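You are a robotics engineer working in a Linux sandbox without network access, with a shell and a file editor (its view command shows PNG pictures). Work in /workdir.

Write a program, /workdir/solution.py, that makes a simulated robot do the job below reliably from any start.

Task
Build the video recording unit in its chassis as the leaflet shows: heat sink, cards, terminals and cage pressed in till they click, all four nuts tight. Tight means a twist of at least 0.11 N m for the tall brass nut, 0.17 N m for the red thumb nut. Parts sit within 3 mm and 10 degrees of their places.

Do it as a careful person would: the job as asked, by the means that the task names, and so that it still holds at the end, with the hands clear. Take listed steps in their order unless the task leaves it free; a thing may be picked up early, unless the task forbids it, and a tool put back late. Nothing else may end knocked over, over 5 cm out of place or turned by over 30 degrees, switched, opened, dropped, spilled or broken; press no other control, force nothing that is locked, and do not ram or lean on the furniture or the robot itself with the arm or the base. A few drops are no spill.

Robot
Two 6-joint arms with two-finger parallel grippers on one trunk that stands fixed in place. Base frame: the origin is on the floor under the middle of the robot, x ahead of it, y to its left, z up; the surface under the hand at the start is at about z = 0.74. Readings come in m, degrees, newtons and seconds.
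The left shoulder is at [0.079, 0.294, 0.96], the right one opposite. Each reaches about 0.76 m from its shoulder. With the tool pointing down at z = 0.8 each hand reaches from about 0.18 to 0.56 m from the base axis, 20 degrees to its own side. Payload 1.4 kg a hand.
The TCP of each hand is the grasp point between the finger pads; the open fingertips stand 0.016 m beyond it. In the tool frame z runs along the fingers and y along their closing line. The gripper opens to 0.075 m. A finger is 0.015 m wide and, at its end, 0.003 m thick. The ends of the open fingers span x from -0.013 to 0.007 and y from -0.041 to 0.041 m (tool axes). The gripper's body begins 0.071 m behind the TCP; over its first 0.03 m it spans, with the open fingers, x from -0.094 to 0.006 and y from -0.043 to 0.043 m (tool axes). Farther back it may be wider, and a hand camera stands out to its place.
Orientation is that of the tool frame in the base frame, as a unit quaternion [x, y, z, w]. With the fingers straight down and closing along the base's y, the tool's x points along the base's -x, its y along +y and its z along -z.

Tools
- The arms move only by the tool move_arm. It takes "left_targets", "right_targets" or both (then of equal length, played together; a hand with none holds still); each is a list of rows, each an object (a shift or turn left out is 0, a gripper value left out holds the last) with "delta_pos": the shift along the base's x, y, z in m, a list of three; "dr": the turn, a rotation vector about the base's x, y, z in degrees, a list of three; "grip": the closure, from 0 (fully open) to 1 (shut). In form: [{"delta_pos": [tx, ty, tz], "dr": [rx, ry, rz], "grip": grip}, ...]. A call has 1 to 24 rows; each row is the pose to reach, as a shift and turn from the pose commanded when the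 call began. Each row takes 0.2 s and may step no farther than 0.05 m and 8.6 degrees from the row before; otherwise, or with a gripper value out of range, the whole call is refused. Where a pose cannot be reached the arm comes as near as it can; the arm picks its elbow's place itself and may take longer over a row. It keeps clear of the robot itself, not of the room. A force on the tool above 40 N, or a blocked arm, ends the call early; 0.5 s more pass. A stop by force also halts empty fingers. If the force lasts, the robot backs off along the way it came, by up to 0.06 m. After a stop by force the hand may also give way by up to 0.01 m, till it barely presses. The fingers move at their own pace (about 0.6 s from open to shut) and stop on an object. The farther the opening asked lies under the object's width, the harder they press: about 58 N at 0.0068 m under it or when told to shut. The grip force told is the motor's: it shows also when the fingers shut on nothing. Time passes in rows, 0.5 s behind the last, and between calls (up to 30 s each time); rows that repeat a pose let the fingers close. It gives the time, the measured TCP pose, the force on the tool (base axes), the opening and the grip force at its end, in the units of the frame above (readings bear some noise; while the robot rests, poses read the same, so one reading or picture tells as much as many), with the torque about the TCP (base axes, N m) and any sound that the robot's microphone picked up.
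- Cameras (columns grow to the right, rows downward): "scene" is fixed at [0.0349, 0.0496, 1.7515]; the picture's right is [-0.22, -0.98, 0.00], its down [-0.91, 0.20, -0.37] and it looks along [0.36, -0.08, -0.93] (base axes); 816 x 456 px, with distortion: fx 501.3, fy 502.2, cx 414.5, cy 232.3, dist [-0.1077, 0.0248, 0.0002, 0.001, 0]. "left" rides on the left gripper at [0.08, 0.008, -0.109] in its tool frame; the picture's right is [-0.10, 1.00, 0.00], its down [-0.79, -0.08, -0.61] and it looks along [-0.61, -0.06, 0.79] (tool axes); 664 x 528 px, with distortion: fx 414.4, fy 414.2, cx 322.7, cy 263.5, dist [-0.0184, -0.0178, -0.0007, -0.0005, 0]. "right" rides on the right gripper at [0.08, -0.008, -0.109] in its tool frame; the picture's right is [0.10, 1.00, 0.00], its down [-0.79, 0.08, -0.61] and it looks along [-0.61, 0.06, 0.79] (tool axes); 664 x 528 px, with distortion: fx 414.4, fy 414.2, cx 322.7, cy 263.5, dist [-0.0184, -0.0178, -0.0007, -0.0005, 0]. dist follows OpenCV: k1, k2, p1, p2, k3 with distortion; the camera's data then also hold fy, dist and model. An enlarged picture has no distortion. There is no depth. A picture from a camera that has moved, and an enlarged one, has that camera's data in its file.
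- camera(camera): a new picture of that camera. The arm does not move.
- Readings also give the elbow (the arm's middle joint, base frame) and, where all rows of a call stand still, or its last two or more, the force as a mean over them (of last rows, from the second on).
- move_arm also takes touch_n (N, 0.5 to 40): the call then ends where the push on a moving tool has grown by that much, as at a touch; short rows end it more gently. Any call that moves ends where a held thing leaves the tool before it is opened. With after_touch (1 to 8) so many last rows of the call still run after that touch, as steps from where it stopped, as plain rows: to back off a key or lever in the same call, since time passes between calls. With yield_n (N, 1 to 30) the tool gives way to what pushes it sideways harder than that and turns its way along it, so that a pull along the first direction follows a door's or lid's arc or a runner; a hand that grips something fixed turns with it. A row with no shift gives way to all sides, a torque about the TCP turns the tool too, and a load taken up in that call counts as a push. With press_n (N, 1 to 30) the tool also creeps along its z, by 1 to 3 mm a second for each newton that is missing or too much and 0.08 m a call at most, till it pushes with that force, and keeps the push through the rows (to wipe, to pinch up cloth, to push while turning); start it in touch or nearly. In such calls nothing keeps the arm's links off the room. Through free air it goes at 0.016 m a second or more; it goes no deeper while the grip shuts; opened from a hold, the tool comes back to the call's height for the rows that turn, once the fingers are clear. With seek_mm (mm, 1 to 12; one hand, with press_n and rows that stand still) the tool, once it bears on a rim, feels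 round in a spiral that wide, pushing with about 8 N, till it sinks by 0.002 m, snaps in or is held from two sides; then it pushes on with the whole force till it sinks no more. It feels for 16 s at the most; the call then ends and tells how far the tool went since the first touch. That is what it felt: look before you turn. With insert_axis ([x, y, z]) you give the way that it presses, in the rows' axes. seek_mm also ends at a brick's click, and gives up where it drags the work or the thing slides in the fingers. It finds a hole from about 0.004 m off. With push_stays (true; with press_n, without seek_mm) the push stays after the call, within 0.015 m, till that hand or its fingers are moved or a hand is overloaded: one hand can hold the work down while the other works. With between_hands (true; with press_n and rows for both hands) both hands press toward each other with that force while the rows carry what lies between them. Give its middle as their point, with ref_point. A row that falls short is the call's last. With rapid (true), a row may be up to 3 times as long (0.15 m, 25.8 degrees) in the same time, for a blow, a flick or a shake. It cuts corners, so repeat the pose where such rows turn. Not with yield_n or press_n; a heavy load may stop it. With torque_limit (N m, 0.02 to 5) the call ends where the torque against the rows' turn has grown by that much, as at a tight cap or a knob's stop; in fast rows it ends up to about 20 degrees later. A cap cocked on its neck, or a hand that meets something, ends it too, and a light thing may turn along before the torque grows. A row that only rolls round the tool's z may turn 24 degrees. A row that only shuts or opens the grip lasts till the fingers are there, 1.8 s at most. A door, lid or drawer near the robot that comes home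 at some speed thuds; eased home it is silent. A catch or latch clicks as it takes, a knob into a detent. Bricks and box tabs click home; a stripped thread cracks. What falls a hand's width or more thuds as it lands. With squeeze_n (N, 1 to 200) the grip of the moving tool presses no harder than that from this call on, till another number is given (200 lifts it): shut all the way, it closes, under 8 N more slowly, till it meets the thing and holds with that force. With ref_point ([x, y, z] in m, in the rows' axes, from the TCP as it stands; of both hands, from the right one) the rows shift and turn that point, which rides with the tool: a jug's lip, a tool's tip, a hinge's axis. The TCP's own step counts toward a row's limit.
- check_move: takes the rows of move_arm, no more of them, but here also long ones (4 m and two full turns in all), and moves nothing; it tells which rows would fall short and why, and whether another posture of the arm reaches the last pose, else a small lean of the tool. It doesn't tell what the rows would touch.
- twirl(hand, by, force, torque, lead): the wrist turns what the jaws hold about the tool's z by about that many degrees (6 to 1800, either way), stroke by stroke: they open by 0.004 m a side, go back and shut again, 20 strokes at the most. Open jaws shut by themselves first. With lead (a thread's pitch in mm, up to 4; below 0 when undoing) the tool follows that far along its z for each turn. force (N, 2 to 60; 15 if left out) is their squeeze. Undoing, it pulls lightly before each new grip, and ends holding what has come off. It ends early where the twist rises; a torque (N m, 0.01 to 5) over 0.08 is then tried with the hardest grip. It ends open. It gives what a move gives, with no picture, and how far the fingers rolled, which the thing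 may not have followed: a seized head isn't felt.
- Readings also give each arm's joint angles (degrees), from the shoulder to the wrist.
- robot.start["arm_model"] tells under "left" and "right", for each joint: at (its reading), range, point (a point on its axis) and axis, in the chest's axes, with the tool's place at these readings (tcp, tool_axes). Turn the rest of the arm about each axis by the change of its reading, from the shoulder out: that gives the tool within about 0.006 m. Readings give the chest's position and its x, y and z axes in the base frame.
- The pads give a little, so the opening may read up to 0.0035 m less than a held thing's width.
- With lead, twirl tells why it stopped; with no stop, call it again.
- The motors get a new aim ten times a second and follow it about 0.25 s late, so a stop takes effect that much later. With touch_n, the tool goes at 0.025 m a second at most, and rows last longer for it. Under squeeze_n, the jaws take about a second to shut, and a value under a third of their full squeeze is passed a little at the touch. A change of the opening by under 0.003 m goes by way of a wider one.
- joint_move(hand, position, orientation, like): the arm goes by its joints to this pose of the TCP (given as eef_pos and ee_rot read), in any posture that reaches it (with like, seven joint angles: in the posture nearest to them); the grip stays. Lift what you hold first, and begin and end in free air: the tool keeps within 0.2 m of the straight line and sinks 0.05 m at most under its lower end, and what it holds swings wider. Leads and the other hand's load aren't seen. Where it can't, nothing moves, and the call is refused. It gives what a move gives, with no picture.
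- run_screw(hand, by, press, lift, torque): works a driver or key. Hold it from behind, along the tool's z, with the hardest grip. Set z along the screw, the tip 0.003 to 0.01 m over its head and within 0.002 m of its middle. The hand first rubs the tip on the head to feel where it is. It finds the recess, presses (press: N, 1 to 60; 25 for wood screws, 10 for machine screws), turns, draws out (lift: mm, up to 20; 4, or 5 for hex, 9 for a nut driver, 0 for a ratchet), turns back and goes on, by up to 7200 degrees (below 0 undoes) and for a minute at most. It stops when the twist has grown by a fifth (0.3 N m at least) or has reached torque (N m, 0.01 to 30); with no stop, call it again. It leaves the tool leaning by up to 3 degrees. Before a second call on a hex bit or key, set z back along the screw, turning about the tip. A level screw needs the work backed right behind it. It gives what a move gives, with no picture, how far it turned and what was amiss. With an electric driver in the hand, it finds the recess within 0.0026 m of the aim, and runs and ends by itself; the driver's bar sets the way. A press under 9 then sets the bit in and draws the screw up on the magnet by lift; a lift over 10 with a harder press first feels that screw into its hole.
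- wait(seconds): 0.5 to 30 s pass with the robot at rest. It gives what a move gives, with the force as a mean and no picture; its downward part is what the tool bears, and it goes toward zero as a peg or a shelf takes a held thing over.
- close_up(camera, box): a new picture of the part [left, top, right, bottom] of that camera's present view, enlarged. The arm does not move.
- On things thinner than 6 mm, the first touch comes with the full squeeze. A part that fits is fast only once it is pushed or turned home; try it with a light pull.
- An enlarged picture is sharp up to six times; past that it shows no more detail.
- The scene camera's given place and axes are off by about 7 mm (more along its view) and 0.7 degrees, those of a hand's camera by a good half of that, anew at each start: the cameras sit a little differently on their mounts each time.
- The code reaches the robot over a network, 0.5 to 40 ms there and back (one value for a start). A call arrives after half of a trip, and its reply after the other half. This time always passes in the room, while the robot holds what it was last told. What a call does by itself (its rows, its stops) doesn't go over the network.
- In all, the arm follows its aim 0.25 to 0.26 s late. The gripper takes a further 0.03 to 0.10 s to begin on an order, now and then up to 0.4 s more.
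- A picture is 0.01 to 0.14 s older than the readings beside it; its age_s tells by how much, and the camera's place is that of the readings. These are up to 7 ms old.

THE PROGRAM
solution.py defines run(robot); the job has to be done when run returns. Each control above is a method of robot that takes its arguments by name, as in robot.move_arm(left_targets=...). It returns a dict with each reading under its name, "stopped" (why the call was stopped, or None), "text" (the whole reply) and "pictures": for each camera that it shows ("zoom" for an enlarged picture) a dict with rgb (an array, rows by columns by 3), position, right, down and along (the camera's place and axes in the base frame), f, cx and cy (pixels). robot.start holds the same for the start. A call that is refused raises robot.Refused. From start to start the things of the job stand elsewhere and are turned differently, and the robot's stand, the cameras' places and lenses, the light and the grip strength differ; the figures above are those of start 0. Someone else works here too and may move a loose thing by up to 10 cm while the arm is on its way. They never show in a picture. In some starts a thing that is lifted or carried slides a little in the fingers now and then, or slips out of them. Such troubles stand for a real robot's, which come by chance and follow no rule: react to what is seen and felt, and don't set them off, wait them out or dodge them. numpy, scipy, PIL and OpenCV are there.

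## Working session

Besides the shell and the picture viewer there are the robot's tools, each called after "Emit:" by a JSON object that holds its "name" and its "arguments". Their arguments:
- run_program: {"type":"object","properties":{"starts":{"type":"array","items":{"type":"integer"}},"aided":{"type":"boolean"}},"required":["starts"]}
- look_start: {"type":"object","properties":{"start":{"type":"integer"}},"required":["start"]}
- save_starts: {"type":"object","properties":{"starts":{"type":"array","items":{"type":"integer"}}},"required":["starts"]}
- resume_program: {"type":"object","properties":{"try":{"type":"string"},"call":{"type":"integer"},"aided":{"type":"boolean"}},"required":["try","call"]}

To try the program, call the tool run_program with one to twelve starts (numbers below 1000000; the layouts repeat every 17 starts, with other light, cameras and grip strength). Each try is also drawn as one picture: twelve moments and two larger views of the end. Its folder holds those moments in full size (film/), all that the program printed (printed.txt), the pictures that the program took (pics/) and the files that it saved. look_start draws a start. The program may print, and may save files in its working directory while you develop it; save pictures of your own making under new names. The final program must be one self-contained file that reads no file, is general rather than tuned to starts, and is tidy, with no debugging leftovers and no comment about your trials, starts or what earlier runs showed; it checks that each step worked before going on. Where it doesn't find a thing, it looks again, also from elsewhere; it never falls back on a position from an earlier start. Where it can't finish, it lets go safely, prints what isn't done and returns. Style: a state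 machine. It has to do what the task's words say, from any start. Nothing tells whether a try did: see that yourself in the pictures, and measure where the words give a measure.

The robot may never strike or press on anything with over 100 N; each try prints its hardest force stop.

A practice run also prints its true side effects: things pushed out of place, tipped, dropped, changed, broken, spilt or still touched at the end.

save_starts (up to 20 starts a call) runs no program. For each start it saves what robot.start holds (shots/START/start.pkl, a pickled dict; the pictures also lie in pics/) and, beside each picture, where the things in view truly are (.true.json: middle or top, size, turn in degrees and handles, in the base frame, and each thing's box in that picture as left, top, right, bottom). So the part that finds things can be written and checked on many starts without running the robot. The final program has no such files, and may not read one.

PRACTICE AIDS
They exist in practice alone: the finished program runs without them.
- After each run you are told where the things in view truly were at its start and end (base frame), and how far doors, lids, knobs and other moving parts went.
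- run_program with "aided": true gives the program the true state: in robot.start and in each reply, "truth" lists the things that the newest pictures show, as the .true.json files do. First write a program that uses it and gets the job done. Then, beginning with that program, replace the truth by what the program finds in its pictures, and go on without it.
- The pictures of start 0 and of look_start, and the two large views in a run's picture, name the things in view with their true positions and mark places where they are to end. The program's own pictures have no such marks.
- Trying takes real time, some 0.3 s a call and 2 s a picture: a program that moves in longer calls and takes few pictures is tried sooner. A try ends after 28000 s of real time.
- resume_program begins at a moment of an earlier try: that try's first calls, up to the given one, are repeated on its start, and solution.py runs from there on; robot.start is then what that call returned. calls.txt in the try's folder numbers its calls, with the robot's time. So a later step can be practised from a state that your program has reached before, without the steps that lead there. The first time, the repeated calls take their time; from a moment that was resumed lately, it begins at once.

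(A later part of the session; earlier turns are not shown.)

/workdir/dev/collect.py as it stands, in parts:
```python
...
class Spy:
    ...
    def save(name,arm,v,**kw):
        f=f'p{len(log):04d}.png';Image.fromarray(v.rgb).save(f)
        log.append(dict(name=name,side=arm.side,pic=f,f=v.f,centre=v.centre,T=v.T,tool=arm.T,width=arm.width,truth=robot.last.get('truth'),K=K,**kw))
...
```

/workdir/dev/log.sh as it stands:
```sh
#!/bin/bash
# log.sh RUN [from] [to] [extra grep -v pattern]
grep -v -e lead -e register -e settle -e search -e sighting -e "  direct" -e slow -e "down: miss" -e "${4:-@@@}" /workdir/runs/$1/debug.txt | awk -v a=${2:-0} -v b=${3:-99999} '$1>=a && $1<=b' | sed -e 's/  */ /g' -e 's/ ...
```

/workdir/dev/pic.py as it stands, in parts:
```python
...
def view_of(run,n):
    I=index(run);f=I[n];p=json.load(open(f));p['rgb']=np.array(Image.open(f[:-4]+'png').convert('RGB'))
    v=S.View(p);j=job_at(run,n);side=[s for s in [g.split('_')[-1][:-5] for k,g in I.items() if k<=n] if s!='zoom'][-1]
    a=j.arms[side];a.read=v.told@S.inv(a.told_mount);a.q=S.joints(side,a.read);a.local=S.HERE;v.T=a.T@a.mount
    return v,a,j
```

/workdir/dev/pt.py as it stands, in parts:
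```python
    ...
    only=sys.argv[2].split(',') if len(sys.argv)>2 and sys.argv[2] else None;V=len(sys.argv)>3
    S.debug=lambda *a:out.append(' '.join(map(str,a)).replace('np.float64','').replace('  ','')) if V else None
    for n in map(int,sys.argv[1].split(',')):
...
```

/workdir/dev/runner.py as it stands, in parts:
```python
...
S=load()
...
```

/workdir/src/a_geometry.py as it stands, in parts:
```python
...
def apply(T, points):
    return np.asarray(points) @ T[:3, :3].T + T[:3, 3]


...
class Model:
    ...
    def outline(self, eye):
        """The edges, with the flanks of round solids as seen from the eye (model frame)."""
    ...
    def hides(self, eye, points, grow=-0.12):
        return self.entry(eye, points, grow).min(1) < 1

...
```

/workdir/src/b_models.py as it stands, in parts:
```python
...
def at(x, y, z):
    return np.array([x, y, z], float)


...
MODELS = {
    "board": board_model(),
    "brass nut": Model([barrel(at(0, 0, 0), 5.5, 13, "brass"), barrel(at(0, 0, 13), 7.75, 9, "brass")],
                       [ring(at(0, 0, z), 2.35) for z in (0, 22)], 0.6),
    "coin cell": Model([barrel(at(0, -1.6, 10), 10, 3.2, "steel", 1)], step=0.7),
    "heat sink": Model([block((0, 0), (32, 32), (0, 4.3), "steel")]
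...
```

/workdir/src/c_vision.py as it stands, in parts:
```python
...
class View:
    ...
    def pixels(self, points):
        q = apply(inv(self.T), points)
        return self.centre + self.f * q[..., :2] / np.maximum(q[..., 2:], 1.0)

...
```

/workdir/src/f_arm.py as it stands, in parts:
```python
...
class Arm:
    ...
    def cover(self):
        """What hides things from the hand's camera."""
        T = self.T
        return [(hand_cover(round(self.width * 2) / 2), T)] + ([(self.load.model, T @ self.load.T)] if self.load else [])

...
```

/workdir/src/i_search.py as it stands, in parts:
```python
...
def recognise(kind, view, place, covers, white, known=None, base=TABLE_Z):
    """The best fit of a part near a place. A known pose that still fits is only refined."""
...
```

```bash
cd /workdir && awk '/== red nut/{c++} c==2' runs/029_start74/debug.txt | grep -v -e settle -e search | sed -e 's/  */ /g' -e 's/np.float64//g' | cut -c1-170 | head -70
```

```text
 955 1598.5 == red nut [-53. -24.5 86. ]
 955 1598.5 direct inf; pick [inf, (5.3)] seat [(1.1), (1.0)]
 955 1598.5 direct inf; pick [inf, (6.9)] seat [(1.1), (1.0)]
 955 1598.5 plan 49.2 right w24 lean 17>27 onto ground [-187. -352. 1.] > [ -67. -280. 15.]
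 955 1598.5 slow plan 7.3
 959 1612.6 true [-188.0, -350.2, 4.0] yaw 146.0 tilt 130 [-13.0, 20.0]
 959 1612.6 register 0.83 n167 shift 1.3 miss [-0.3 2.2 -2.7 1.2 0.1 0.2] 
 959 1612.6 seen 0.62 c0.64 s1.00 moved 5.7 2.4
 959 1612.6 direct inf; pick [inf, (4.8)] seat [(1.1), (1.0)]
 959 1612.6 direct inf; pick [inf, (4.6)] seat [(1.1), (1.0)]
 959 1612.6 plan 31.2 right w24 lean 9>36 onto ground [-191. -349. 3.] > [-208. -44. 13.]
 959 1612.6 slow plan 6.8
 962 1626.1 true [-188.0, -350.2, 4.0] yaw 146.0 tilt 130 [-13.0, 20.0]
 962 1626.1 register 0.82 n170 shift 1.3 miss [ 2.3 1. 1.8 -0.5 -0.6 0. ] 
 962 1626.1 seen 0.51 c0.20 s1.00 moved 3.3 1.7
 965 1630.0 register 0.72 n76 shift 1.2 miss [-0.3 1.5 -0.5 0.2 -0.1 0.2] 
 966 1630.0 lead red nut at [-188. -350. 7.]: 0.67 c0.76 s1.00
 966 1630.0 direct inf; pick [inf, (4.8)] seat [(1.1), (1.0)]
 966 1630.0 direct inf; pick [inf, (4.6)] seat [(1.1), (1.0)]
 966 1630.0 plan 22.3 right w24 lean 18>33 onto ground [-189. -349. 3.] > [-229. -88. 13.]
 966 1630.0 slow plan 6.7
 970 1640.6 true [-188.0, -350.2, 4.0] yaw 146.0 tilt 130 [-13.0, 20.0]
 970 1640.6 register 0.78 n173 shift 1.2 miss [ 0.6 0.6 -0.8 0.3 -0.4 0.2] 
 970 1640.6 seen 0.62 c0.23 s1.00 moved 15.2 16.0
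 973 1644.3 true [-188.0, -350.2, 4.0] yaw 146.0 tilt 130 [-13.0, 20.0]
 973 1644.3 register 0.70 n345 shift 1.1 miss [ 2.1 1. -1.7 0.3 -0.2 0.1] 
 976 1650.3 true [-188.0, -350.2, 4.0] yaw 146.0 tilt 130 [-13.0, 20.0]
 976 1650.3 register 0.84 n220 shift 1.2 miss [ 0.1 -0.4 0.2 -0. 0.2 0.1] 
 976 1650.3 located 0.58 c0.84 s1.00 at [-186.3 -343.8 9.4] up [ 0.19 -0.73 -0.66]
 976 1650.3 direct inf; pick [inf, (2.7)] seat [(1.1), (1.0)]
 976 1650.3 direct inf; pick [inf, (4.6)] seat [(1.1), (1.0)]
 976 1650.3 plan 21.8 right w24 lean 18>36 onto ground [-188. -349. 5.] > [ -67. -209. 13.]
 976 1650.3 slow plan 7.5
 980 1665.7 true [-188.0, -350.2, 4.0] yaw 146.0 tilt 130 [-13.0, 20.0]
 980 1665.7 register 0.76 n201 shift 1.2 miss [ 0.1 0.7 -1. 0.1 -0.1 0.1] 
 980 1665.7 seen 0.46 c0.14 s1.00 moved 1.2 1.5
 982 1668.6 register 0.74 n71 shift 1.1 miss [ 0.1 2.2 0.7 -0.4 -0.4 -0.1] 
 983 1668.6 lead red nut at [-188. -348. 7.]: 0.65 c0.73 s1.00
 985 1674.2 register 0.76 n323 shift 1.2 miss [-0.5 0.6 1.3 -0.3 0.1 0.2] 
 986 1674.2 lead red nut at [-190. -342. 7.]: 0.77 c0.85 s1.00
 988 1677.9 register 0.70 n159 shift 1.1 miss [ 2.7 -0.1 0.8 0.2 0.1 -0.2] 
 989 1677.9 lead red nut at [-190. -348. 7.]: 0.65 c0.86 s1.00
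 991 1681.2 register 0.70 n55 shift 1.2 miss [-0.5 2.2 -0.6 0.1 0.1 0.2] 
 992 1681.2 lead red nut at [-190. -350. 7.]: 0.66 c0.82 s1.00
 994 1687.2 register 0.79 n121 shift 1.2 miss [ 0.9 -0.3 -0.4 -0.2 -0.2 0. ] 
 995 1687.2 lead red nut at [-185. -345. 7.]: 0.79 c0.86 s1.00
 997 1690.3 register 0.69 n602 shift 1.2 miss [ 0.2 -0.4 0.1 -0.1 0.3 -0.1] 
 998 1690.3 lead red nut at [-192. -335. 7.]: 0.75 c0.86 s1.00
1000 1694.2 register 0.71 n546 shift 1.4 miss [ 0.5 -1.7 0.5 0.1 0.4 0.2] 
1001 1694.2 MOVED right [-1.3 -1.2 0.6 0. -0.2 -0.2]
1003 1695.5 lead red nut at [-190. -348. 7.]: 0.71 c0.87 s1.00
1005 1701.2 register 0.70 n78 shift 1.2 miss [ 1.1 -0. -0.6 -0. -0.3 -0.1] 
1007 1705.7 register 0.72 n550 shift 1.2 miss [ 0.5 0.1 0.7 -0.4 0.3 -0. ] 
1009 1709.2 register 0.79 n66 shift 1.2 miss [-0.5 1.6 -1.3 0.1 -0.2 0.1] 
1010 1709.2 lead red nut at [-190. -348. 7.]: 0.59 c0.73 s1.00
1012 1711.9 register 0.60 n74 shift 1.2 miss [ 0.3 -0.9 0.5 -0.1 -0.3 0.1] 
1015 1718.5 register 0.72 n485 shift 1.2 miss [ 0.3 0.1 0.5 -0.4 -0.1 0. ] 
1016 1718.5 lead red nut at [-188. -342. 7.]: 0.78 c0.85 s1.00
1016 1718.5 direct inf; pick [inf, (5.1)] seat [(1.1), (1.0)]
1016 1718.5 direct inf; pick [inf, (6.6)] seat [(1.1), (1.0)]
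1016 1718.5 plan 47.1 right w24 lean 22>21 onto ground [-189. -350. 3.] > [ -79. -189. 15.]
1016 1718.5 slow plan 6.8
1020 1732.5 true [-188.0, -350.2, 4.0] yaw 146.0 tilt 130 [-13.0, 20.0]
1020 1732.5 register 0.83 n166 shift 1.1 miss [-0.3 -0.6 -2.6 1.1 0.1 -0.1] 
1020 1732.5 seen 0.67 c0.71 s1.00 moved 1.3 0.5
1020 1732.5 direct inf; pick [inf, (4.0)] seat [(1.1), (1.0)]
1020 1732.5 direct inf; pick [inf, (4.6)] seat [(1.1), (1.0)]
1020 1732.5 plan 22.4 right w24 lean 18>33 onto ground [-189. -349. 4.] > [-229. -83. 13.]
1020 1732.5 slow plan 7.3
1023 1742.4 true [-188.0, -350.2, 4.0] yaw 146.0 tilt 130 [-13.0, 20.0]
```

```bash
cd /workdir && cat src/i_search.py
```

```text
# ---------------------------------------------------------------------------------------------- finding the parts

CELLS, SHIFTS, FINE, SPINS = 10, 8, 4, 24
HALF_TURN = [np.eye(3), spin(180 * Z)]
SYMMETRIES = {"heat sink": HALF_TURN, "power card": HALF_TURN, "memory card": HALF_TURN, "filter": HALF_TURN,
              "terminal": HALF_TURN, "cage": HALF_TURN, "disk": HALF_TURN, "coin cell": HALF_TURN,
              "fan": [R @ spin(a * X) for R in HALF_TURN for a in (0, 90, 180, 270)]}
ROUND = {"brass nut": Z, "red nut": Z, "coin cell": Y}
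ALWAYS_UPRIGHT = ("board", "lid")


def facing(direction):
    """A rotation whose z axis is the given direction."""
    return spin(swing(Z, direction))


def sight_lines(kind):
    """Directions from which a part looks different (its own frame)."""
    if kind in ROUND:
        return [spin(a * X) @ Z for a in range(0, 181, 12)]
    k = np.arange(170) + 0.5
    z = 1 - 2 * k / len(k)
    lines = np.c_[np.sqrt(1 - z * z)[:, None] * np.c_[np.cos(2.39996 * k), np.sin(2.39996 * k)], z]
    merit = np.array([lines @ R.T @ (0.3, 0.5, 0.8) for R in SYMMETRIES.get(kind, HALF_TURN[:1])])
    return lines[(merit[0] > merit.max(0) - 0.12) & ((z > 0.2) | (kind not in ALWAYS_UPRIGHT))]


@functools.lru_cache(3)
def templates(kind):
    """Rotations of a part relative to a camera, and for each the edges and colours that it shows, cell by cell."""
    model, side = MODELS[kind], 2 * CELLS + 3
    cell, distance = model.radius / CELLS, max(280, 4 * model.radius)
    grid = np.array([(u, v, 0) for u in np.arange(-CELLS, CELLS, 0.7) for v in np.arange(-CELLS, CELLS, 0.7)])
    rotations, blocks = [], []
    turns = np.array([spin(a * Z) for a in np.arange(SPINS) * 360 / SPINS])
    for line in sight_lines(kind):
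        R, eye = facing(-line), model.middle + distance * line
        p, t = model.outline(eye)
        keep = ~model.hides(eye, p)
        p, t = (p[keep] - model.middle) @ R, t[keep] @ R
        names = model.colours_seen(eye, model.middle + cell * grid @ R.T)
        places = np.vstack([p * distance / (distance + p[:, 2:]) / cell, grid[names != ""]])
        weights = np.r_[np.hypot(t[:, 0], t[:, 1]) * model.step / cell, np.full(len(places) - len(p), 0.49)]
        normals = np.arctan2(t[:, 0], -t[:, 1]) / np.pi + 2 * np.arange(SPINS)[:, None] / SPINS
        planes = np.c_[np.round(normals * DIRECTIONS).astype(int) % DIRECTIONS,
                       np.tile([DIRECTIONS + COLOURS.index(n) for n in names[names != ""]], (SPINS, 1))]
        u, v = np.clip(np.round(places @ turns[:, :2].transpose(0, 2, 1)).astype(int) + CELLS + 1, 0, side - 1).T
        rows = np.broadcast_to(np.arange(SPINS)[:, None], planes.shape)
        block_ = sparse.csr_matrix((np.tile(weights, SPINS).astype(np.float32),
                                    (rows.ravel(), ((planes * side + v.T) * side + u.T).ravel())),
                                   (SPINS, (DIRECTIONS + len(COLOURS)) * side * side))
        block_.data = np.minimum(block_.data, np.where(block_.indices < DIRECTIONS * side * side, 1, 2)).astype(np.float32)
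        blocks.append(block_)
        rotations.append(turns @ R.T)
    return np.vstack(rotations), sparse.vstack(blocks).tocsr()


def hidden(view, pixels, covers, depth):
    """Which pixels are outside the picture or show one of the covers nearer than depth."""
    eye, ends = view.T[:3, 3], view.T[:3, 3] + depth * view.rays(pixels)
    result = ~view.inside(pixels, 0)
    for model, T in covers:
        result |= model.hides(apply(inv(T), eye), apply(inv(T), ends), model.halo)
    return result


def rough_poses(kind, view, place, covers, white, count):
    """The poses near a place that best explain the edges and colours there, whichever way up."""
    model, eye = MODELS[kind], view.T[:3, 3]
    cell, distance, side = model.radius / CELLS, np.linalg.norm(place - eye), 2 * (CELLS + SHIFTS) + 3
    R = view.T[:3, :3] @ facing(view.T[:3, :3].T @ (place - eye))
    patch_ = view.redrawn(R, FINE * distance / cell, FINE * side)
    J = patch_.tensor(0)
    planes = [edge_strength(J, k * np.pi / DIRECTIONS) for k in range(DIRECTIONS)]
    planes = [cv2.dilate(p, np.ones((5, 5))) for p in planes]
    planes = np.dstack([p - 0.15 - 0.5 * cv2.blur(p, (31, 31)) for p in planes] + [COLOUR_WEIGHT * colour_odds(patch_.rgb, white)])
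    planes = planes.reshape(side, FINE, side, FINE, -1).mean((1, 3))
    centres = FINE * np.stack(np.meshgrid(np.arange(side), np.arange(side)), -1).reshape(-1, 2) + (FINE - 1) / 2
    pixels = view.pixels(eye + 100 * patch_.rays(centres))
    planes[hidden(view, pixels, covers, (place - eye) @ view.T[:3, 2]).reshape(side, side)] = 0
    windows = np.lib.stride_tricks.sliding_window_view(planes.transpose(2, 0, 1), (2 * SHIFTS + 1,) * 2, (1, 2))
    rotations, matrix = templates(kind)
    scores = matrix @ windows.reshape(-1, (2 * SHIFTS + 1) ** 2).astype(np.float32)
    rotations, best = R @ rotations, scores.max(1)
    lean = np.degrees(np.arccos(np.clip(np.abs(rotations[:, 2]).max(1), 0, 1)))
    merit = best - 0.004 * best.max() * np.maximum(lean - 8, 0)
    if kind in ALWAYS_UPRIGHT:
        merit[rotations[:, 2, 2] < 0.85] = -np.inf
    poses = []
    while len(poses) < count and np.isfinite(merit.max()):
        k = merit.argmax()
        dv, du = np.divmod(scores[k].argmax(), 2 * SHIFTS + 1)
        middle = place + cell * R @ (du - SHIFTS, dv - SHIFTS, 0)
        poses.append(pose(middle - rotations[k] @ model.middle, rotations[k]))
        merit[likeness(kind, rotations, rotations[k]) < 22] = -np.inf
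    return poses


def likeness(kind, rotations, R):
    """The angle between each of a stack of rotations and R, apart from turns that leave the part the same."""
    twins = np.array([R @ S for S in SYMMETRIES.get(kind, HALF_TURN[:1])])
    if kind in ROUND:
        cosines = (rotations @ ROUND[kind]) @ (twins @ ROUND[kind]).T
    else:
        cosines = (np.einsum("...ij,kij->...k", rotations, twins) - 1) / 2
    return np.degrees(np.arccos(np.clip(cosines.max(-1), -1, 1)))


def lowered(model, T, way, base):
    """The pose moved along a direction till the part touches the mat, the table or a level base."""
    for _ in range(3):
        points = apply(T, model.skin)
        T = shifted(T, -way / way[2] * np.percentile(points[:, 2] - np.maximum(ground(points), base), 1))
    return T


def levelled(kind, T):
    """The nearest pose in which the part lies square, and the angle to it."""
    model, up = MODELS[kind], T[2, :3]
    ups = [sign * axis for axis in np.eye(3) for sign in (1, -1)]
    if kind in ROUND:
        ups = [ROUND[kind], -ROUND[kind], unit(up - (up @ ROUND[kind]) * ROUND[kind] + 1e-9 * X)]
    turn = swing(T[:3, :3] @ max(ups, key=lambda axis: axis @ up), Z)
    return turned(T, turn, apply(T, model.middle)), np.linalg.norm(turn)


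def colour_match(model, T, view, covers, white):
    """The mean odds of the model's colours where it shows, and that area in squared radii and as a share."""
    eye, middle = view.T[:3, 3], apply(T, model.middle)
    steps = np.linspace(-1, 1, 41) * model.radius
    points = middle + np.stack(np.meshgrid(steps, steps, [0]), -1).reshape(-1, 3) @ facing(middle - eye).T
    names = model.colours_seen(apply(inv(T), eye), apply(inv(T), points))
    pixels = view.pixels(points[names != ""])
    shown = ~hidden(view, pixels, covers, (middle - eye) @ view.T[:3, 2])
    if shown.sum() < 10:
        return 0.0, 0.0, 0.0
    u, v = np.round(pixels[shown]).astype(int).T
    odds = colour_odds(view.smooth()[v, u][None], white)[0]
    odds = odds[np.arange(len(u)), [COLOURS.index(n) for n in names[names != ""][shown]]]
    return float(odds.mean()), len(u) / 400, float(shown.mean())


def judged(model, found, view, covers, white):
    """Adds to a fit how well the colours agree, which share of the part shows, and a merit to compare fits by."""
    found.colour, area, found.shown = colour_match(model, found.T, view, covers, white)
    length = found.count * model.step / model.radius * max(len(model.edges()[0]) / 750, 1)
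    found.merit = CELLS * (found.score - 0.3) * length + COLOUR_WEIGHT * CELLS ** 2 * found.colour * area
    return found


def blurs_for(model):
    return tuple(np.geomspace(model.radius / CELLS, max(0.22, model.radius / 150), 5))


def refined(kind, view, T, covers, white, base, near=0):
    """Fits a part that lies loose, square on the ground if the picture allows that."""
    model, eye = MODELS[kind], view.T[:3, 3]
    blurs = blurs_for(model)[near:]
    T = lowered(model, T, apply(T, model.middle) - eye, base)
    found = fit(model, [view], T, trust((10, 10, 3), 15), blurs, covers, most=250)
    square, lean = levelled(kind, found.T)
    if lean < 25:
        square = lowered(model, square, apply(square, model.middle) - eye, base)
        prior = trust((5, 5, 3 if base > 0 else 0.5), (0.4, 0.4, 10))
        square = fit(model, [view], square, prior, blurs[2 * (lean < 4):], covers, most=250)
        found = square if square.score > found.score - 0.03 else found
    return judged(model, found, view, covers, white)


def retilted(kind, view, T, covers, white, base):
    """Fits of a part that is tilted otherwise than at T, for long parallel edges may match at a wrong tilt."""
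    model, middle = MODELS[kind], apply(T, MODELS[kind].middle)
    axes, way = facing(middle - view.T[:3, 3]), middle - view.T[:3, 3]
    turns = itertools.product(range(-24, 25, 8), range(-24, 25, 8), (-5, 0, 5))
    poses = [lowered(model, turned(T, axes @ turn, middle), way, base) for turn in turns]
    return [refined(kind, view, start, covers, white, base, 2)
            for _, start in slide(model, view, poses, 0.4 * model.radius, model.radius / 30, covers)[:5]]


def confirmed(model, view, T, covers, white):
    """Fits a part closely to a pose that is already well known."""
    return judged(model, fit(model, [view], T, trust(1.5, 2), blurs_for(model)[2:], covers), view, covers, white)


def right_way_round(view, T, covers):
    """The lid's pose or the same turned by half, whichever has the holes where the picture shows them."""
    def holes(T):
        p, t = along(MODELS["lid"].marks, 0.7)
        pixels, normals = image_normals(view, apply(T, p), t @ T[:3, :3].T)
        shown = ~hidden(view, pixels, covers, np.linalg.norm(apply(T, p[0]) - view.T[:3, 3]) - 30)
        shade = shades(view.rgb).mean(2)
        contrasts = []
        for ring_ in np.split(np.arange(len(p)), 2):
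            if shown[ring_].all():
                (u, v), r = pixels[ring_].mean(0).round().astype(int), int(np.ptp(pixels[ring_], axis=0).max()) + 1
                around = shade[max(v - r, 0):v + r + 1, max(u - r, 0):u + r + 1]
                contrasts.append(np.abs(cv2.blur(around, (r // 3 + 1,) * 2) - np.median(around)).max())
        return min(contrasts, default=0.2)

    return max((T, T @ pose(R=HALF_TURN[1])), key=holes)


def convincing(found):
    return found.score > 0.64 and found.colour > 0.05 and found.shown > 0.55 and found.score + 0.3 * found.colour > 0.8


def recognise(kind, view, place, covers, white, known=None, base=TABLE_Z):
    """The best fit of a part near a place. A known pose that still fits is only refined."""
    model, fits = MODELS[kind], []
    if known is not None:
        fits = [refined(kind, view, known, covers, white, base)]
        if fits[0].score > (0.78 if kind == "heat sink" else 0.7) and fits[0].colour > 0.05:
            return fits[0]
        best = max(fits[0], confirmed(model, view, known, covers, white), key=lambda found: found.score)
        if best.score > 0.6 and best.colour > 0.5 and gap(best.T, known, model.middle)[0] < 5:
            return best
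    fits += [refined(kind, view, T, covers, white, base) for T in rough_poses(kind, view, place, covers, white, 7)]
    best = max(fits, key=lambda found: found.merit)
    for start in sorted(fits, key=lambda found: -found.merit)[:4]:
        if kind == "heat sink" and 0.3 < best.score < 0.78 and best.colour > 0.2 and best.shown > 0.5:
            best = max([best] + retilted(kind, view, start.T, covers, white, base), key=lambda found: found.merit)
    if kind == "lid" and (known is None or gap(best.T, known)[0] > 8 or gap(best.T, known)[1] % 175 > 10):
        best.T = right_way_round(view, best.T, covers)
    elif kind == "lid" and gap(best.T, known)[1] > 90:
        best.T = best.T @ pose(R=HALF_TURN[1])
    return best
```

```bash
cd /workdir && grep -n -i -A4 '"red nut"' src/b_models.py | head -20; cat > tmp/q4.py <<'E'
import sys;sys.path.insert(0,'/workdir/dev')
from pic import *
from builtins import print
import cv2
run='029_start74';ims=[]
m=S.MODELS['red nut']
for n in (959,962,970,973,976,980):
    v,a,j=view_of(run,n)
    im=np.ascontiguousarray(v.rgb.astype(np.uint8)).copy()
    f=S.recognise('red nut',v,S.at(-188,-350,4),a.cover(),a.white)
    p,_=m.outline(S.apply(S.inv(f.T),v.T[:3,3]));p=p[~m.hides(S.apply(S.inv(f.T),v.T[:3,3]),p)]
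    for q in v.pixels(S.apply(f.T,p)): cv2.circle(im,tuple(int(x) for x in (q+.5)),1,(0,255,255),-1)
    ims.append(cv2.resize(im,(500,398)));print(n,v.T[:3,3].round(),round(f.score,2),round(f.colour,2),S.apply(f.T,m.middle).round(1),f.T[:3,2].round(2))
Image.fromarray(np.vstack([np.hstack(ims[:3]),np.hstack(ims[3:])])).save('/workdir/tmp/a.png')
E
python tmp/q4.py
```

```text
132:    "red nut": Model([barrel(at(0, 0, 0), 5.8, 5, "red"), barrel(at(0, 0, 5), 11.8, 9, "red")],
133-                     [ring(at(0, 0, z), 2.85) for z in (0, 14)], 0.6)}
134-
135-# The finger's sections from its tip back: z, the x of its slanted edge and its thickness.
136-FINGER = ((16, -5.2, 2.8), (0.5, -18.7, 5.4), (-11, -31.5, 7.4), (-34, -60, 17), (-47, -94, 23.5), (-68, -94, 23.5))
959 [-160. -400.  187.] 0.61 0.64 [-191.3 -349.9    3.1] [-0.26 -0.72 -0.65]
962 [-178. -433.  171.] 0.51 0.2 [-190.  -349.8    4.1] [-0.25 -0.73 -0.63]
970 [-150. -441.  156.] 0.63 0.22 [-196.5 -335.7    0.6] [-0.01 -0.82 -0.57]
973 [-181. -356.  256.] 0.72 0.85 [-189.6 -349.2    2.9] [-0.25 -0.71 -0.66]
976 [-219. -176.  233.] 0.8 0.85 [-188.6 -350.5    3.8] [-0.21 -0.73 -0.65]
980 [-144. -437.  167.] 0.45 0.14 [-189.6 -348.5    3.1] [-0.25 -0.73 -0.64]
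```

View /workdir/tmp/a.png

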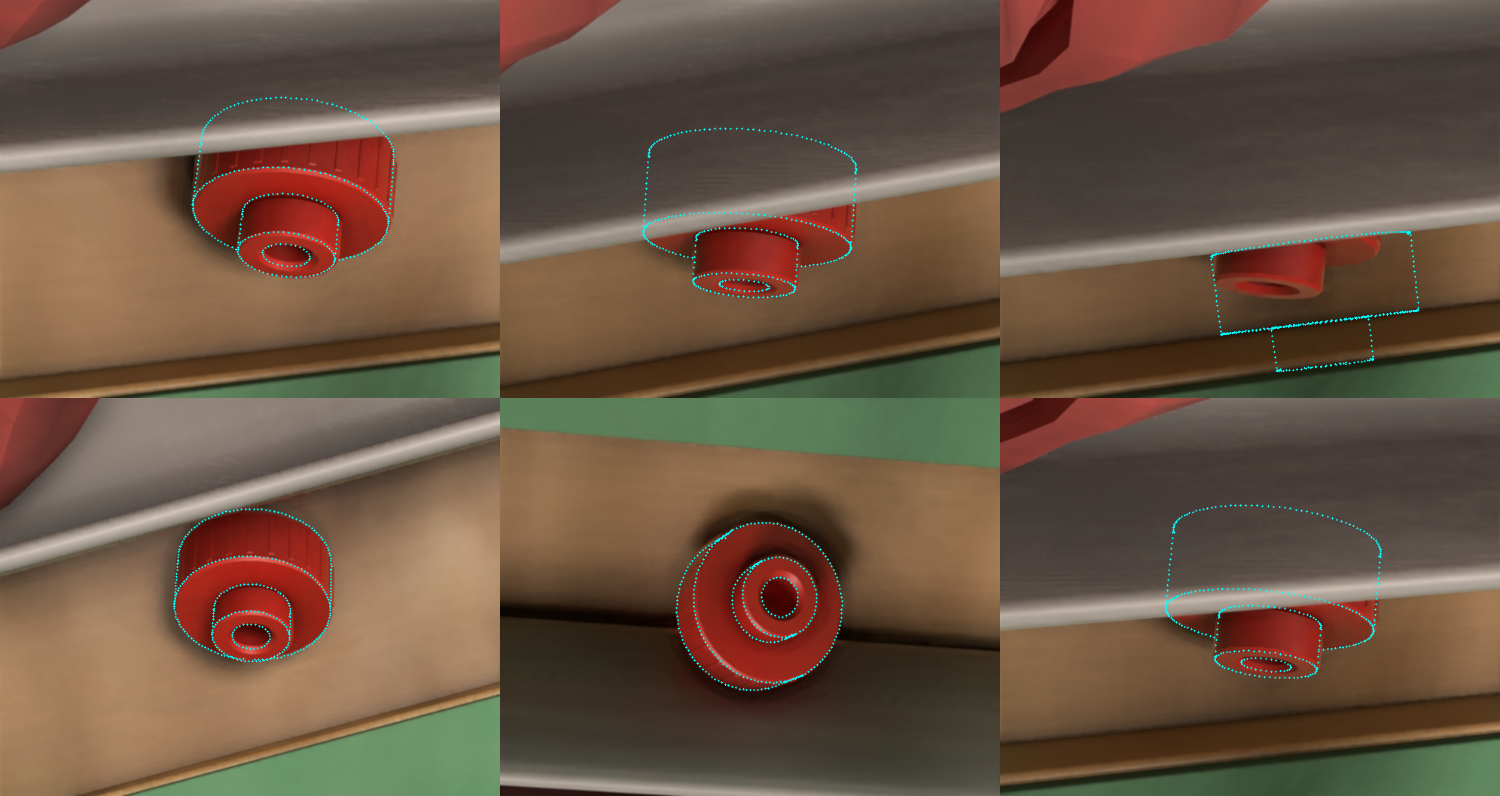

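```bash
cd /workdir && grep -n -A8 "^SURROUNDINGS" src/b_models.py; W=170 dev/log.sh 029_start69 52 135 | grep -v -e "tilt .*\] *$" -e "@@@" ; W=170 dev/log.sh 029_start69 52 135 | grep true | head -12
```

```text
104:SURROUNDINGS = Model([box((-30, 300), (318, 700), (TABLE_Z, 31), "tray"), box((-10, 280), (345, 700), (31, 55), "cloth"),
105-                      box((-272, 25), (-700, -362), (TABLE_Z, 31), "tray"), box((-255, 10), (-700, -385), (31, 55), "cloth"),
106-                      box((25, 400), (-700, -338), (TABLE_Z, 30), "cloth"),
107-                      Solid([(x, y, z) for x, z in ((117, TABLE_Z), (218, 260), (290, 260), (320, TABLE_Z)) for y in (-235, 196)], "paper")])
108-TRUNK = Model([box((-200, 145), (-380, 380), (500, 841), "trunk")]
109-              + [barrel(at(60, y, 500), 78, 530, "trunk") for y in (-300, 300)])
110-TRUNK_EDGE = (165.0, 862.0)
111-TRUNK_SEEN = Model([box((-200, TRUNK_EDGE[0]), (-360, 360), (TRUNK_EDGE[1] - 15, TRUNK_EDGE[1]), "trunk")])
112-MODELS = {
 56 80.6 == board [10. 35. 10.]
 56 80.6 plan 14.0 left w12 lean 33>33 onto seat [38. 224. 8.] > [10. 35. 10.]
 59 89.3 seen 0.72 c0.71 s0.92 moved 11.6 1.3
 61 92.2 UNSTEADY left [0.2 0. 0.1 -0.1 -0.1 0.] [0. 1.6 -0.5 -0. -0. 0.1]
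 66 97.5 at grip: miss [-1.4 1.5 -3.8] 0.3 force [-2.3 1.4 0.6]
 66 97.5 TROUBLE in grip: the fingers did not get round the part
 69 101.0 plan 11.7 left w8 lean 27>27 onto seat [30. 230. 14.] > [10. 35. 10.]
 73 104.7 seen 0.73 c0.73 s0.91 moved 3.8 0.2
 73 104.7 plan 13.9 left w12 lean 32>33 onto seat [31. 230. 10.] > [10. 35. 10.]
 77 109.9 seen 0.72 c0.73 s0.92 moved 4.9 0.5
 81 115.3 at grip: miss [-1.4 0.6 -3.9] 0.3 force [-0.1 0.1 3.]
 81 115.3 TROUBLE in grip: the fingers did not get round the part
 93 132.6 located 0.75 c0.55 s0.94 at [31.8 230. 8.] up [-0. -0. 1.]
 93 132.6 plan 11.7 left w8 lean 27>27 onto seat [32. 230. 15.] > [10. 35. 10.]
 97 142.3 seen 0.41 c0.50 s0.91 moved 1.7 2.9
 101 146.6 plan 14.0 left w12 lean 33>33 onto seat [37. 226. 8.] > [10. 35. 10.]
 105 152.8 seen 0.70 c0.72 s0.89 moved 11.5 1.0
 110 158.8 at grip: miss [-2.9 -0.6 -4.2] 0.5 force [7.7 -1.2 -0.8]
 110 158.8 TROUBLE in grip: the fingers did not get round the part
 113 162.3 plan 8.9 left w12 lean 32>33 onto seat [28. 230. 14.] > [10. 35. 10.]
 115 162.3 seen 0.71 c0.72 s0.92 moved 2.9 0.5
 118 166.7 at grip: miss [-0.6 0.5 -0.7] 0.1 force [0.1 0.6 1.1]
 119 167.6 closed: width 10.9 of 12.0 squeeze 54.1 miss [-0.6 0.3 -0.7]
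 125 174.4 held 0.55/0.55 e197/197 from anchor [0.6 -0. 0.1 -0. -0.1 -0.1] 
 128 176.6 held 0.56/0.56 e197/197 from anchor [0.5 -0. 0. 0. -0.2 -0.1] 
 129 179.8 lowered to 5.0: [-0.7 0.4 1.9 0. 0.3 -0.1] 
 132 182.5 push 2: off [-1.2 0.1 -0.6] turn [-0.1 0.2 -0.1] F [-2.8 2.4 1.4] w 10.9 
 134 182.5 held 0.54/0.54 e164/164 from anchor [0.4 -0. 0.1 -0.1 -0.3 -0.] 
 134 182.5 seen at [-0.7 -0.2 -0.1 0. 0.3 -0.1]
 59 89.3 true [32.0, 229.8, 15.0] yaw -90.0 tilt 0 [8.0, 23.0]
 73 104.7 true [32.0, 229.8, 15.0] yaw -90.0 tilt 0 [8.0, 23.0]
 77 109.9 true [32.0, 229.8, 15.0] yaw -90.0 tilt 0 [8.0, 23.0]
 88 124.4 true [32.0, 229.8, 15.0] yaw -90.0 tilt 0 [8.0, 23.0]
 93 132.6 true [32.0, 229.8, 15.0] yaw -90.0 tilt 0 [8.0, 23.0]
 97 142.3 true [32.0, 229.8, 15.0] yaw -90.0 tilt 0 [8.0, 23.0]
 105 152.8 true [32.0, 229.8, 15.0] yaw -90.0 tilt 0 [8.0, 23.0]
 115 162.3 true [32.0, 229.8, 15.0] yaw -90.0 tilt 0 [8.0, 23.0]
 125 174.4 true [9.0, 42.8, 45.0] yaw -91.0 tilt 0 [37.0, 52.0]
 128 176.6 true [10.0, 38.8, 36.0] yaw -90.0 tilt 0 [28.0, 44.0]
 134 182.5 true [9.0, 34.8, 18.0] yaw -90.0 tilt 0 [10.0, 25.0]
```

```bash
cd /workdir && grep -h -e TROUBLE -e '!!' -e GIVE runs/029_start*/debug.txt /dev/null -H | sed -e 's#runs/029_start##' -e 's#/debug.txt##' -e 's/  */ /g' | cut -c1-170
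```

```text
68: 94 129.6 TROUBLE in grip: the fingers did not get round the part
68: 725 1179.8 TROUBLE in lower: the filter does not go in
69: 66 97.5 TROUBLE in grip: the fingers did not get round the part
69: 81 115.3 TROUBLE in grip: the fingers did not get round the part
69: 110 158.8 TROUBLE in grip: the fingers did not get round the part
69: 962 1489.7 !! move_arm stopped in row 1 (right hand): the held thing left the tool; the commanded pose is now the measured one
69: 963 1490.7 TROUBLE in carry: the arm was stopped on its way
69:1077 1658.6 !! move_arm right hand out of reach, approached as far as the arm can: row 13 (row 13: joint 4 at its end (1 is at the shoulder); short by 0.004 m and 8.0 
69:1078 1659.6 TROUBLE in carry: the arm was stopped on its way
69:1197 1815.3 TROUBLE in reach_nut: the fingers did not get round the part
70: 398 638.0 TROUBLE in turn_nut: the fingers did not close on the nut
70: 730 1161.7 GIVE UP brass nut
70:1222 1803.8 TROUBLE in grip: the fingers did not get round the part
71: 206 422.2 !! move_arm stopped in row 2 (left hand): the held thing left the tool; the commanded pose is now the measured one
71: 376 774.5 !! move_arm stopped in row 1 (left hand): the force on the tool passed its limit at 40 N (the readings are from after the stop); the commanded pose is now t
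71: 937 1594.7 !! move_arm stopped in row 23 (right hand): the force on the tool passed its limit at 44 N (the readings are from after the stop) (hand on the robot's body
71: 939 1596.7 TROUBLE in approach: the arm was stopped on its way
72: 633 1041.1 TROUBLE in press: the terminal does not click
73: 140 202.7 TROUBLE in reach_nut: the fingers did not get round the part
73: 672 1141.3 !! move_arm stopped in row 1 (left hand): the arm was blocked (hand on something outside); the commanded pose is now the measured one
73: 673 1142.3 TROUBLE in press: the terminal does not click
74: 406 783.0 !! move_arm right hand out of reach, approached as far as the arm can: row 14 (row 14: the arm would meet the robot's body; short by 0.003 m and 1.0 degrees
74: 407 784.0 TROUBLE in approach: the arm was stopped on its way
74:1380 2374.3 GIVE UP red nut
78: 804 1245.0 TROUBLE in reach_nut: the fingers did not get round the part
79: 144 195.6 TROUBLE in grip: the fingers did not get round the part
79: 164 227.9 TROUBLE in grip: something is in the hand's way
79: 325 562.1 !! move_arm stopped in row 2 (left hand): the held thing left the tool; the commanded pose is now the measured one
79: 420 709.3 GIVE UP brass nut
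79: 643 1012.0 GIVE UP terminal
79: 679 1071.5 TROUBLE in lower: the fan does not go in
79: 701 1093.4 TROUBLE in lower: the fan does not go in
79: 723 1115.7 TROUBLE in lower: the fan does not go in
79:1077 1643.9 !! move_arm stopped in row 15 (left hand): the held thing left the tool; the commanded pose is now the measured one
81: 708 1164.5 !! move_arm stopped in row 1 (right hand): the held thing left the tool; the commanded pose is now the measured one
81: 709 1165.5 TROUBLE in carry: the arm was stopped on its way
```

```bash
cd /workdir && for r in runs/029_start*; do echo -n "${r#runs/029_start}: "; awk '/== board/{f=1} /== brass/{f=0} f && (/ plan /||/ seen [0-9]/||/at grip/)' $r/debug.txt | head -3 | sed -e 's/  */ /g' -e 's/.*onto seat//' -e 's/> .*//' -e 's/force.*//' | tr '\n' '|'; awk '/== board/{f=1} f && / true /{print $4,$5,$6,$(NF-1),$NF;exit}' $r/debug.txt; done; sed -n 60,103p src/b_models.py
```

```text
68:  [-180. 358. -3.] | 57 86.5 seen 0.71 c0.74 s1.00 moved 1.0 0.2| 59 89.7 at grip: miss [-0.6 0.7 -0. ] 0.2 |[-181.0, 356.8, -3.0] [-10.0, 5.0]
69:  [ 38. 224. 8.] | 59 89.3 seen 0.72 c0.71 s0.92 moved 11.6 1.3| 66 97.5 at grip: miss [-1.4 1.5 -3.8] 0.3 |[32.0, 229.8, 15.0] [8.0, 23.0]
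70:  51 69.5 plan 28.4 left w18 lean 48>48 onto ground [ 31. 220. 8.] | 55 82.8 seen 0.67 c0.73 s0.67 moved 8.9 0.7| 60 91.1 at grip: miss [-1. 0.3 -1. ] 0.4 |[26.0, 222.8, 15.0] [8.0, 23.0]
71:  [ 39. 240. 8.] | 38 71.3 seen 0.73 c0.54 s0.86 moved 14.8 0.4| [ 32. 230. 15.] |[32.0, 229.8, 15.0] [8.0, 23.0]
72:  [ 3. 191. 14.] | 50 73.3 seen 0.73 c0.72 s0.97 moved 1.0 0.9| 58 82.9 at grip: miss [-0. 0.5 1.3] 0.2 |[3.0, 191.8, 15.0] [0.0, 30.0]
73:  [ 8. 244. 8.] | 65 107.5 seen 0.59 c0.71 s0.94 moved 10.1 0.6| 71 116.0 at grip: miss [-0.5 0.1 0.3] 0.1 |[6.0, 250.8, 15.0] [8.0, 23.0]
74:  [ 39. 240. 8.] | 42 71.7 seen 0.67 c0.59 s0.87 moved 14.4 1.4| [ 32. 230. 15.] |[32.0, 229.8, 15.0] [8.0, 23.0]
75:  [ 37. 228. 8.] | 59 85.5 seen 0.72 c0.74 s0.90 moved 8.4 0.4| 63 90.6 at grip: miss [-1.1 0.4 -0.7] 0.1 |[32.0, 229.8, 15.0] [8.0, 23.0]
77:  [ 17. 240. 16.] | 56 78.5 seen 0.73 c0.79 s0.94 moved 1.4 0.5| 60 83.7 at grip: miss [-1.3 0.6 -0.1] 0.1 |[17.0, 239.8, 15.0] [8.0, 23.0]
78:  [ 42. 237. 8.] | 39 61.4 seen 0.74 c0.55 s0.83 moved 14.5 0.4| [ 31. 229. 15.] |[32.0, 229.8, 15.0] [8.0, 23.0]
79:  [ 15. 181. 14.] | 56 88.4 seen 0.73 c0.72 s0.94 moved 1.2 0.6| 60 93.5 at grip: miss [ 1.1 -0.6 0.5] 0.3 |[15.0, 180.8, 14.0] [0.0, 28.0]
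81:  [-221. 198. 10.] | 67 107.9 seen 0.68 c0.52 s0.68 moved 0.5 0.5| 69 111.2 at grip: miss [-0. 0.5 -0.1] 0.3 |[-222.0, 197.8, 10.0] [-2.0, 22.0]
    return solids


def board_model():
    def slot(middle, outer, top, colour):
        return socket(middle, np.subtract(outer, 5.2), (PCB, top), 2.6, 1.5, colour)

    solids = [block((0, 0), (94, 108), (0, PCB), "pcb"), block((-4, 4), (24, 24), (PCB, 2.5), "steel"),
              block((-3, -24), (7.5, 12), (PCB, 14.7), "yellow")]
    solids += [block((x, -24), (5.25, 12), (PCB, 14.7), "black") for x in (-9.375, 3.375)]
    solids += slot((-38, -8), (8.4, 60.4), 8.7, "white") + slot((10, 42), (48.4, 8.4), 8.6, "black")
    solids += slot((-16, -40), (26, 9), 8.7, "black") + slot((-4, 4), (38.2, 38.2), 4.6, "black")
    solids += slot((36, 22), (11.3, 27.4), 7.4, "green") + slot((36, -10), (11.3, 27.4), 7.4, "green")
    chips = ((41, 46, 6, 6), (39, -42, 8, 10), (22, 12, 6, 10), (22, -6, 6, 8), (16, -22, 6, 8), (16, 29.5, 10, 7),
             (0, 29.5, 6, 7), (-16, 29.5, 8, 7), (-28, -0.5, 4, 19), (-38, -46, 10, 6))
    solids += [block(c[:2], c[2:], (PCB, 2.05), "black") for c in chips]
    return Model(solids, [ring(at(x, y, BOARD_Z + PCB) - BOARD_AT, r) for x, y in STUDS for r in (2.6, 5.1)])


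def terminal_model():
    places = 4.52 * np.arange(-2, 3)
    return Model([block((0, 0), (9.85, 23.8), (6, 18.1), "green"), block((0, 0), (6, 22), (0, 6), "green")],
                 [ring(at(0, y, 18.2), 1.5, 2, 16) for y in places]
                 + [patch(x, span(y, 2.8), (8.2, 12.2)) for y in places for x in (-5, 5)], 0.6,
                 paints=[barrel(at(0, y, 17.5), 1.5, 1, "steel") for y in places]
                 + [block((0, y), (11, 2.8), (8.2, 12.2), "black") for y in places])


def cage_model():
    solids = [block((0, 0), (108, 54), (0, 2.3), "teal"), block((0, 0), (44, 3.8), (2.3, 40), "teal")]
    return Model(solids + [s for y in (-16, 16) for s in socket((0, y), (102.2, 16.6), (2.3, 22), 2.8, 1.5, "teal")])


def lid_model():
    under, plate = SHOULDER_Z - LID_Z, LID_HEIGHT + 4
    solids = fence((0, 0), (137, 197), 2, (0, under), "black")
    solids += [block((0, 0), (137, 197), (under, LID_HEIGHT), "black"), block((0, 0), (28, 89.6), (LID_HEIGHT, plate), "steel")]
    solids += [block((6.3 * k, 0), (2.8, 89.6), (plate, 83), "steel") for k in range(-2, 3)]
    return Model(solids, [ring(at(x, y, LID_HEIGHT), 3.1) for x, y in POSTS], 2.0)


CHASSIS = Model(chassis_solids(), step=2.0)
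FIXTURES = Model(holder_solids())
KIT = Model(CHASSIS.solids + FIXTURES.solids + [box(*MAT, (TABLE_Z, 0), "mat")], step=2.0)
```

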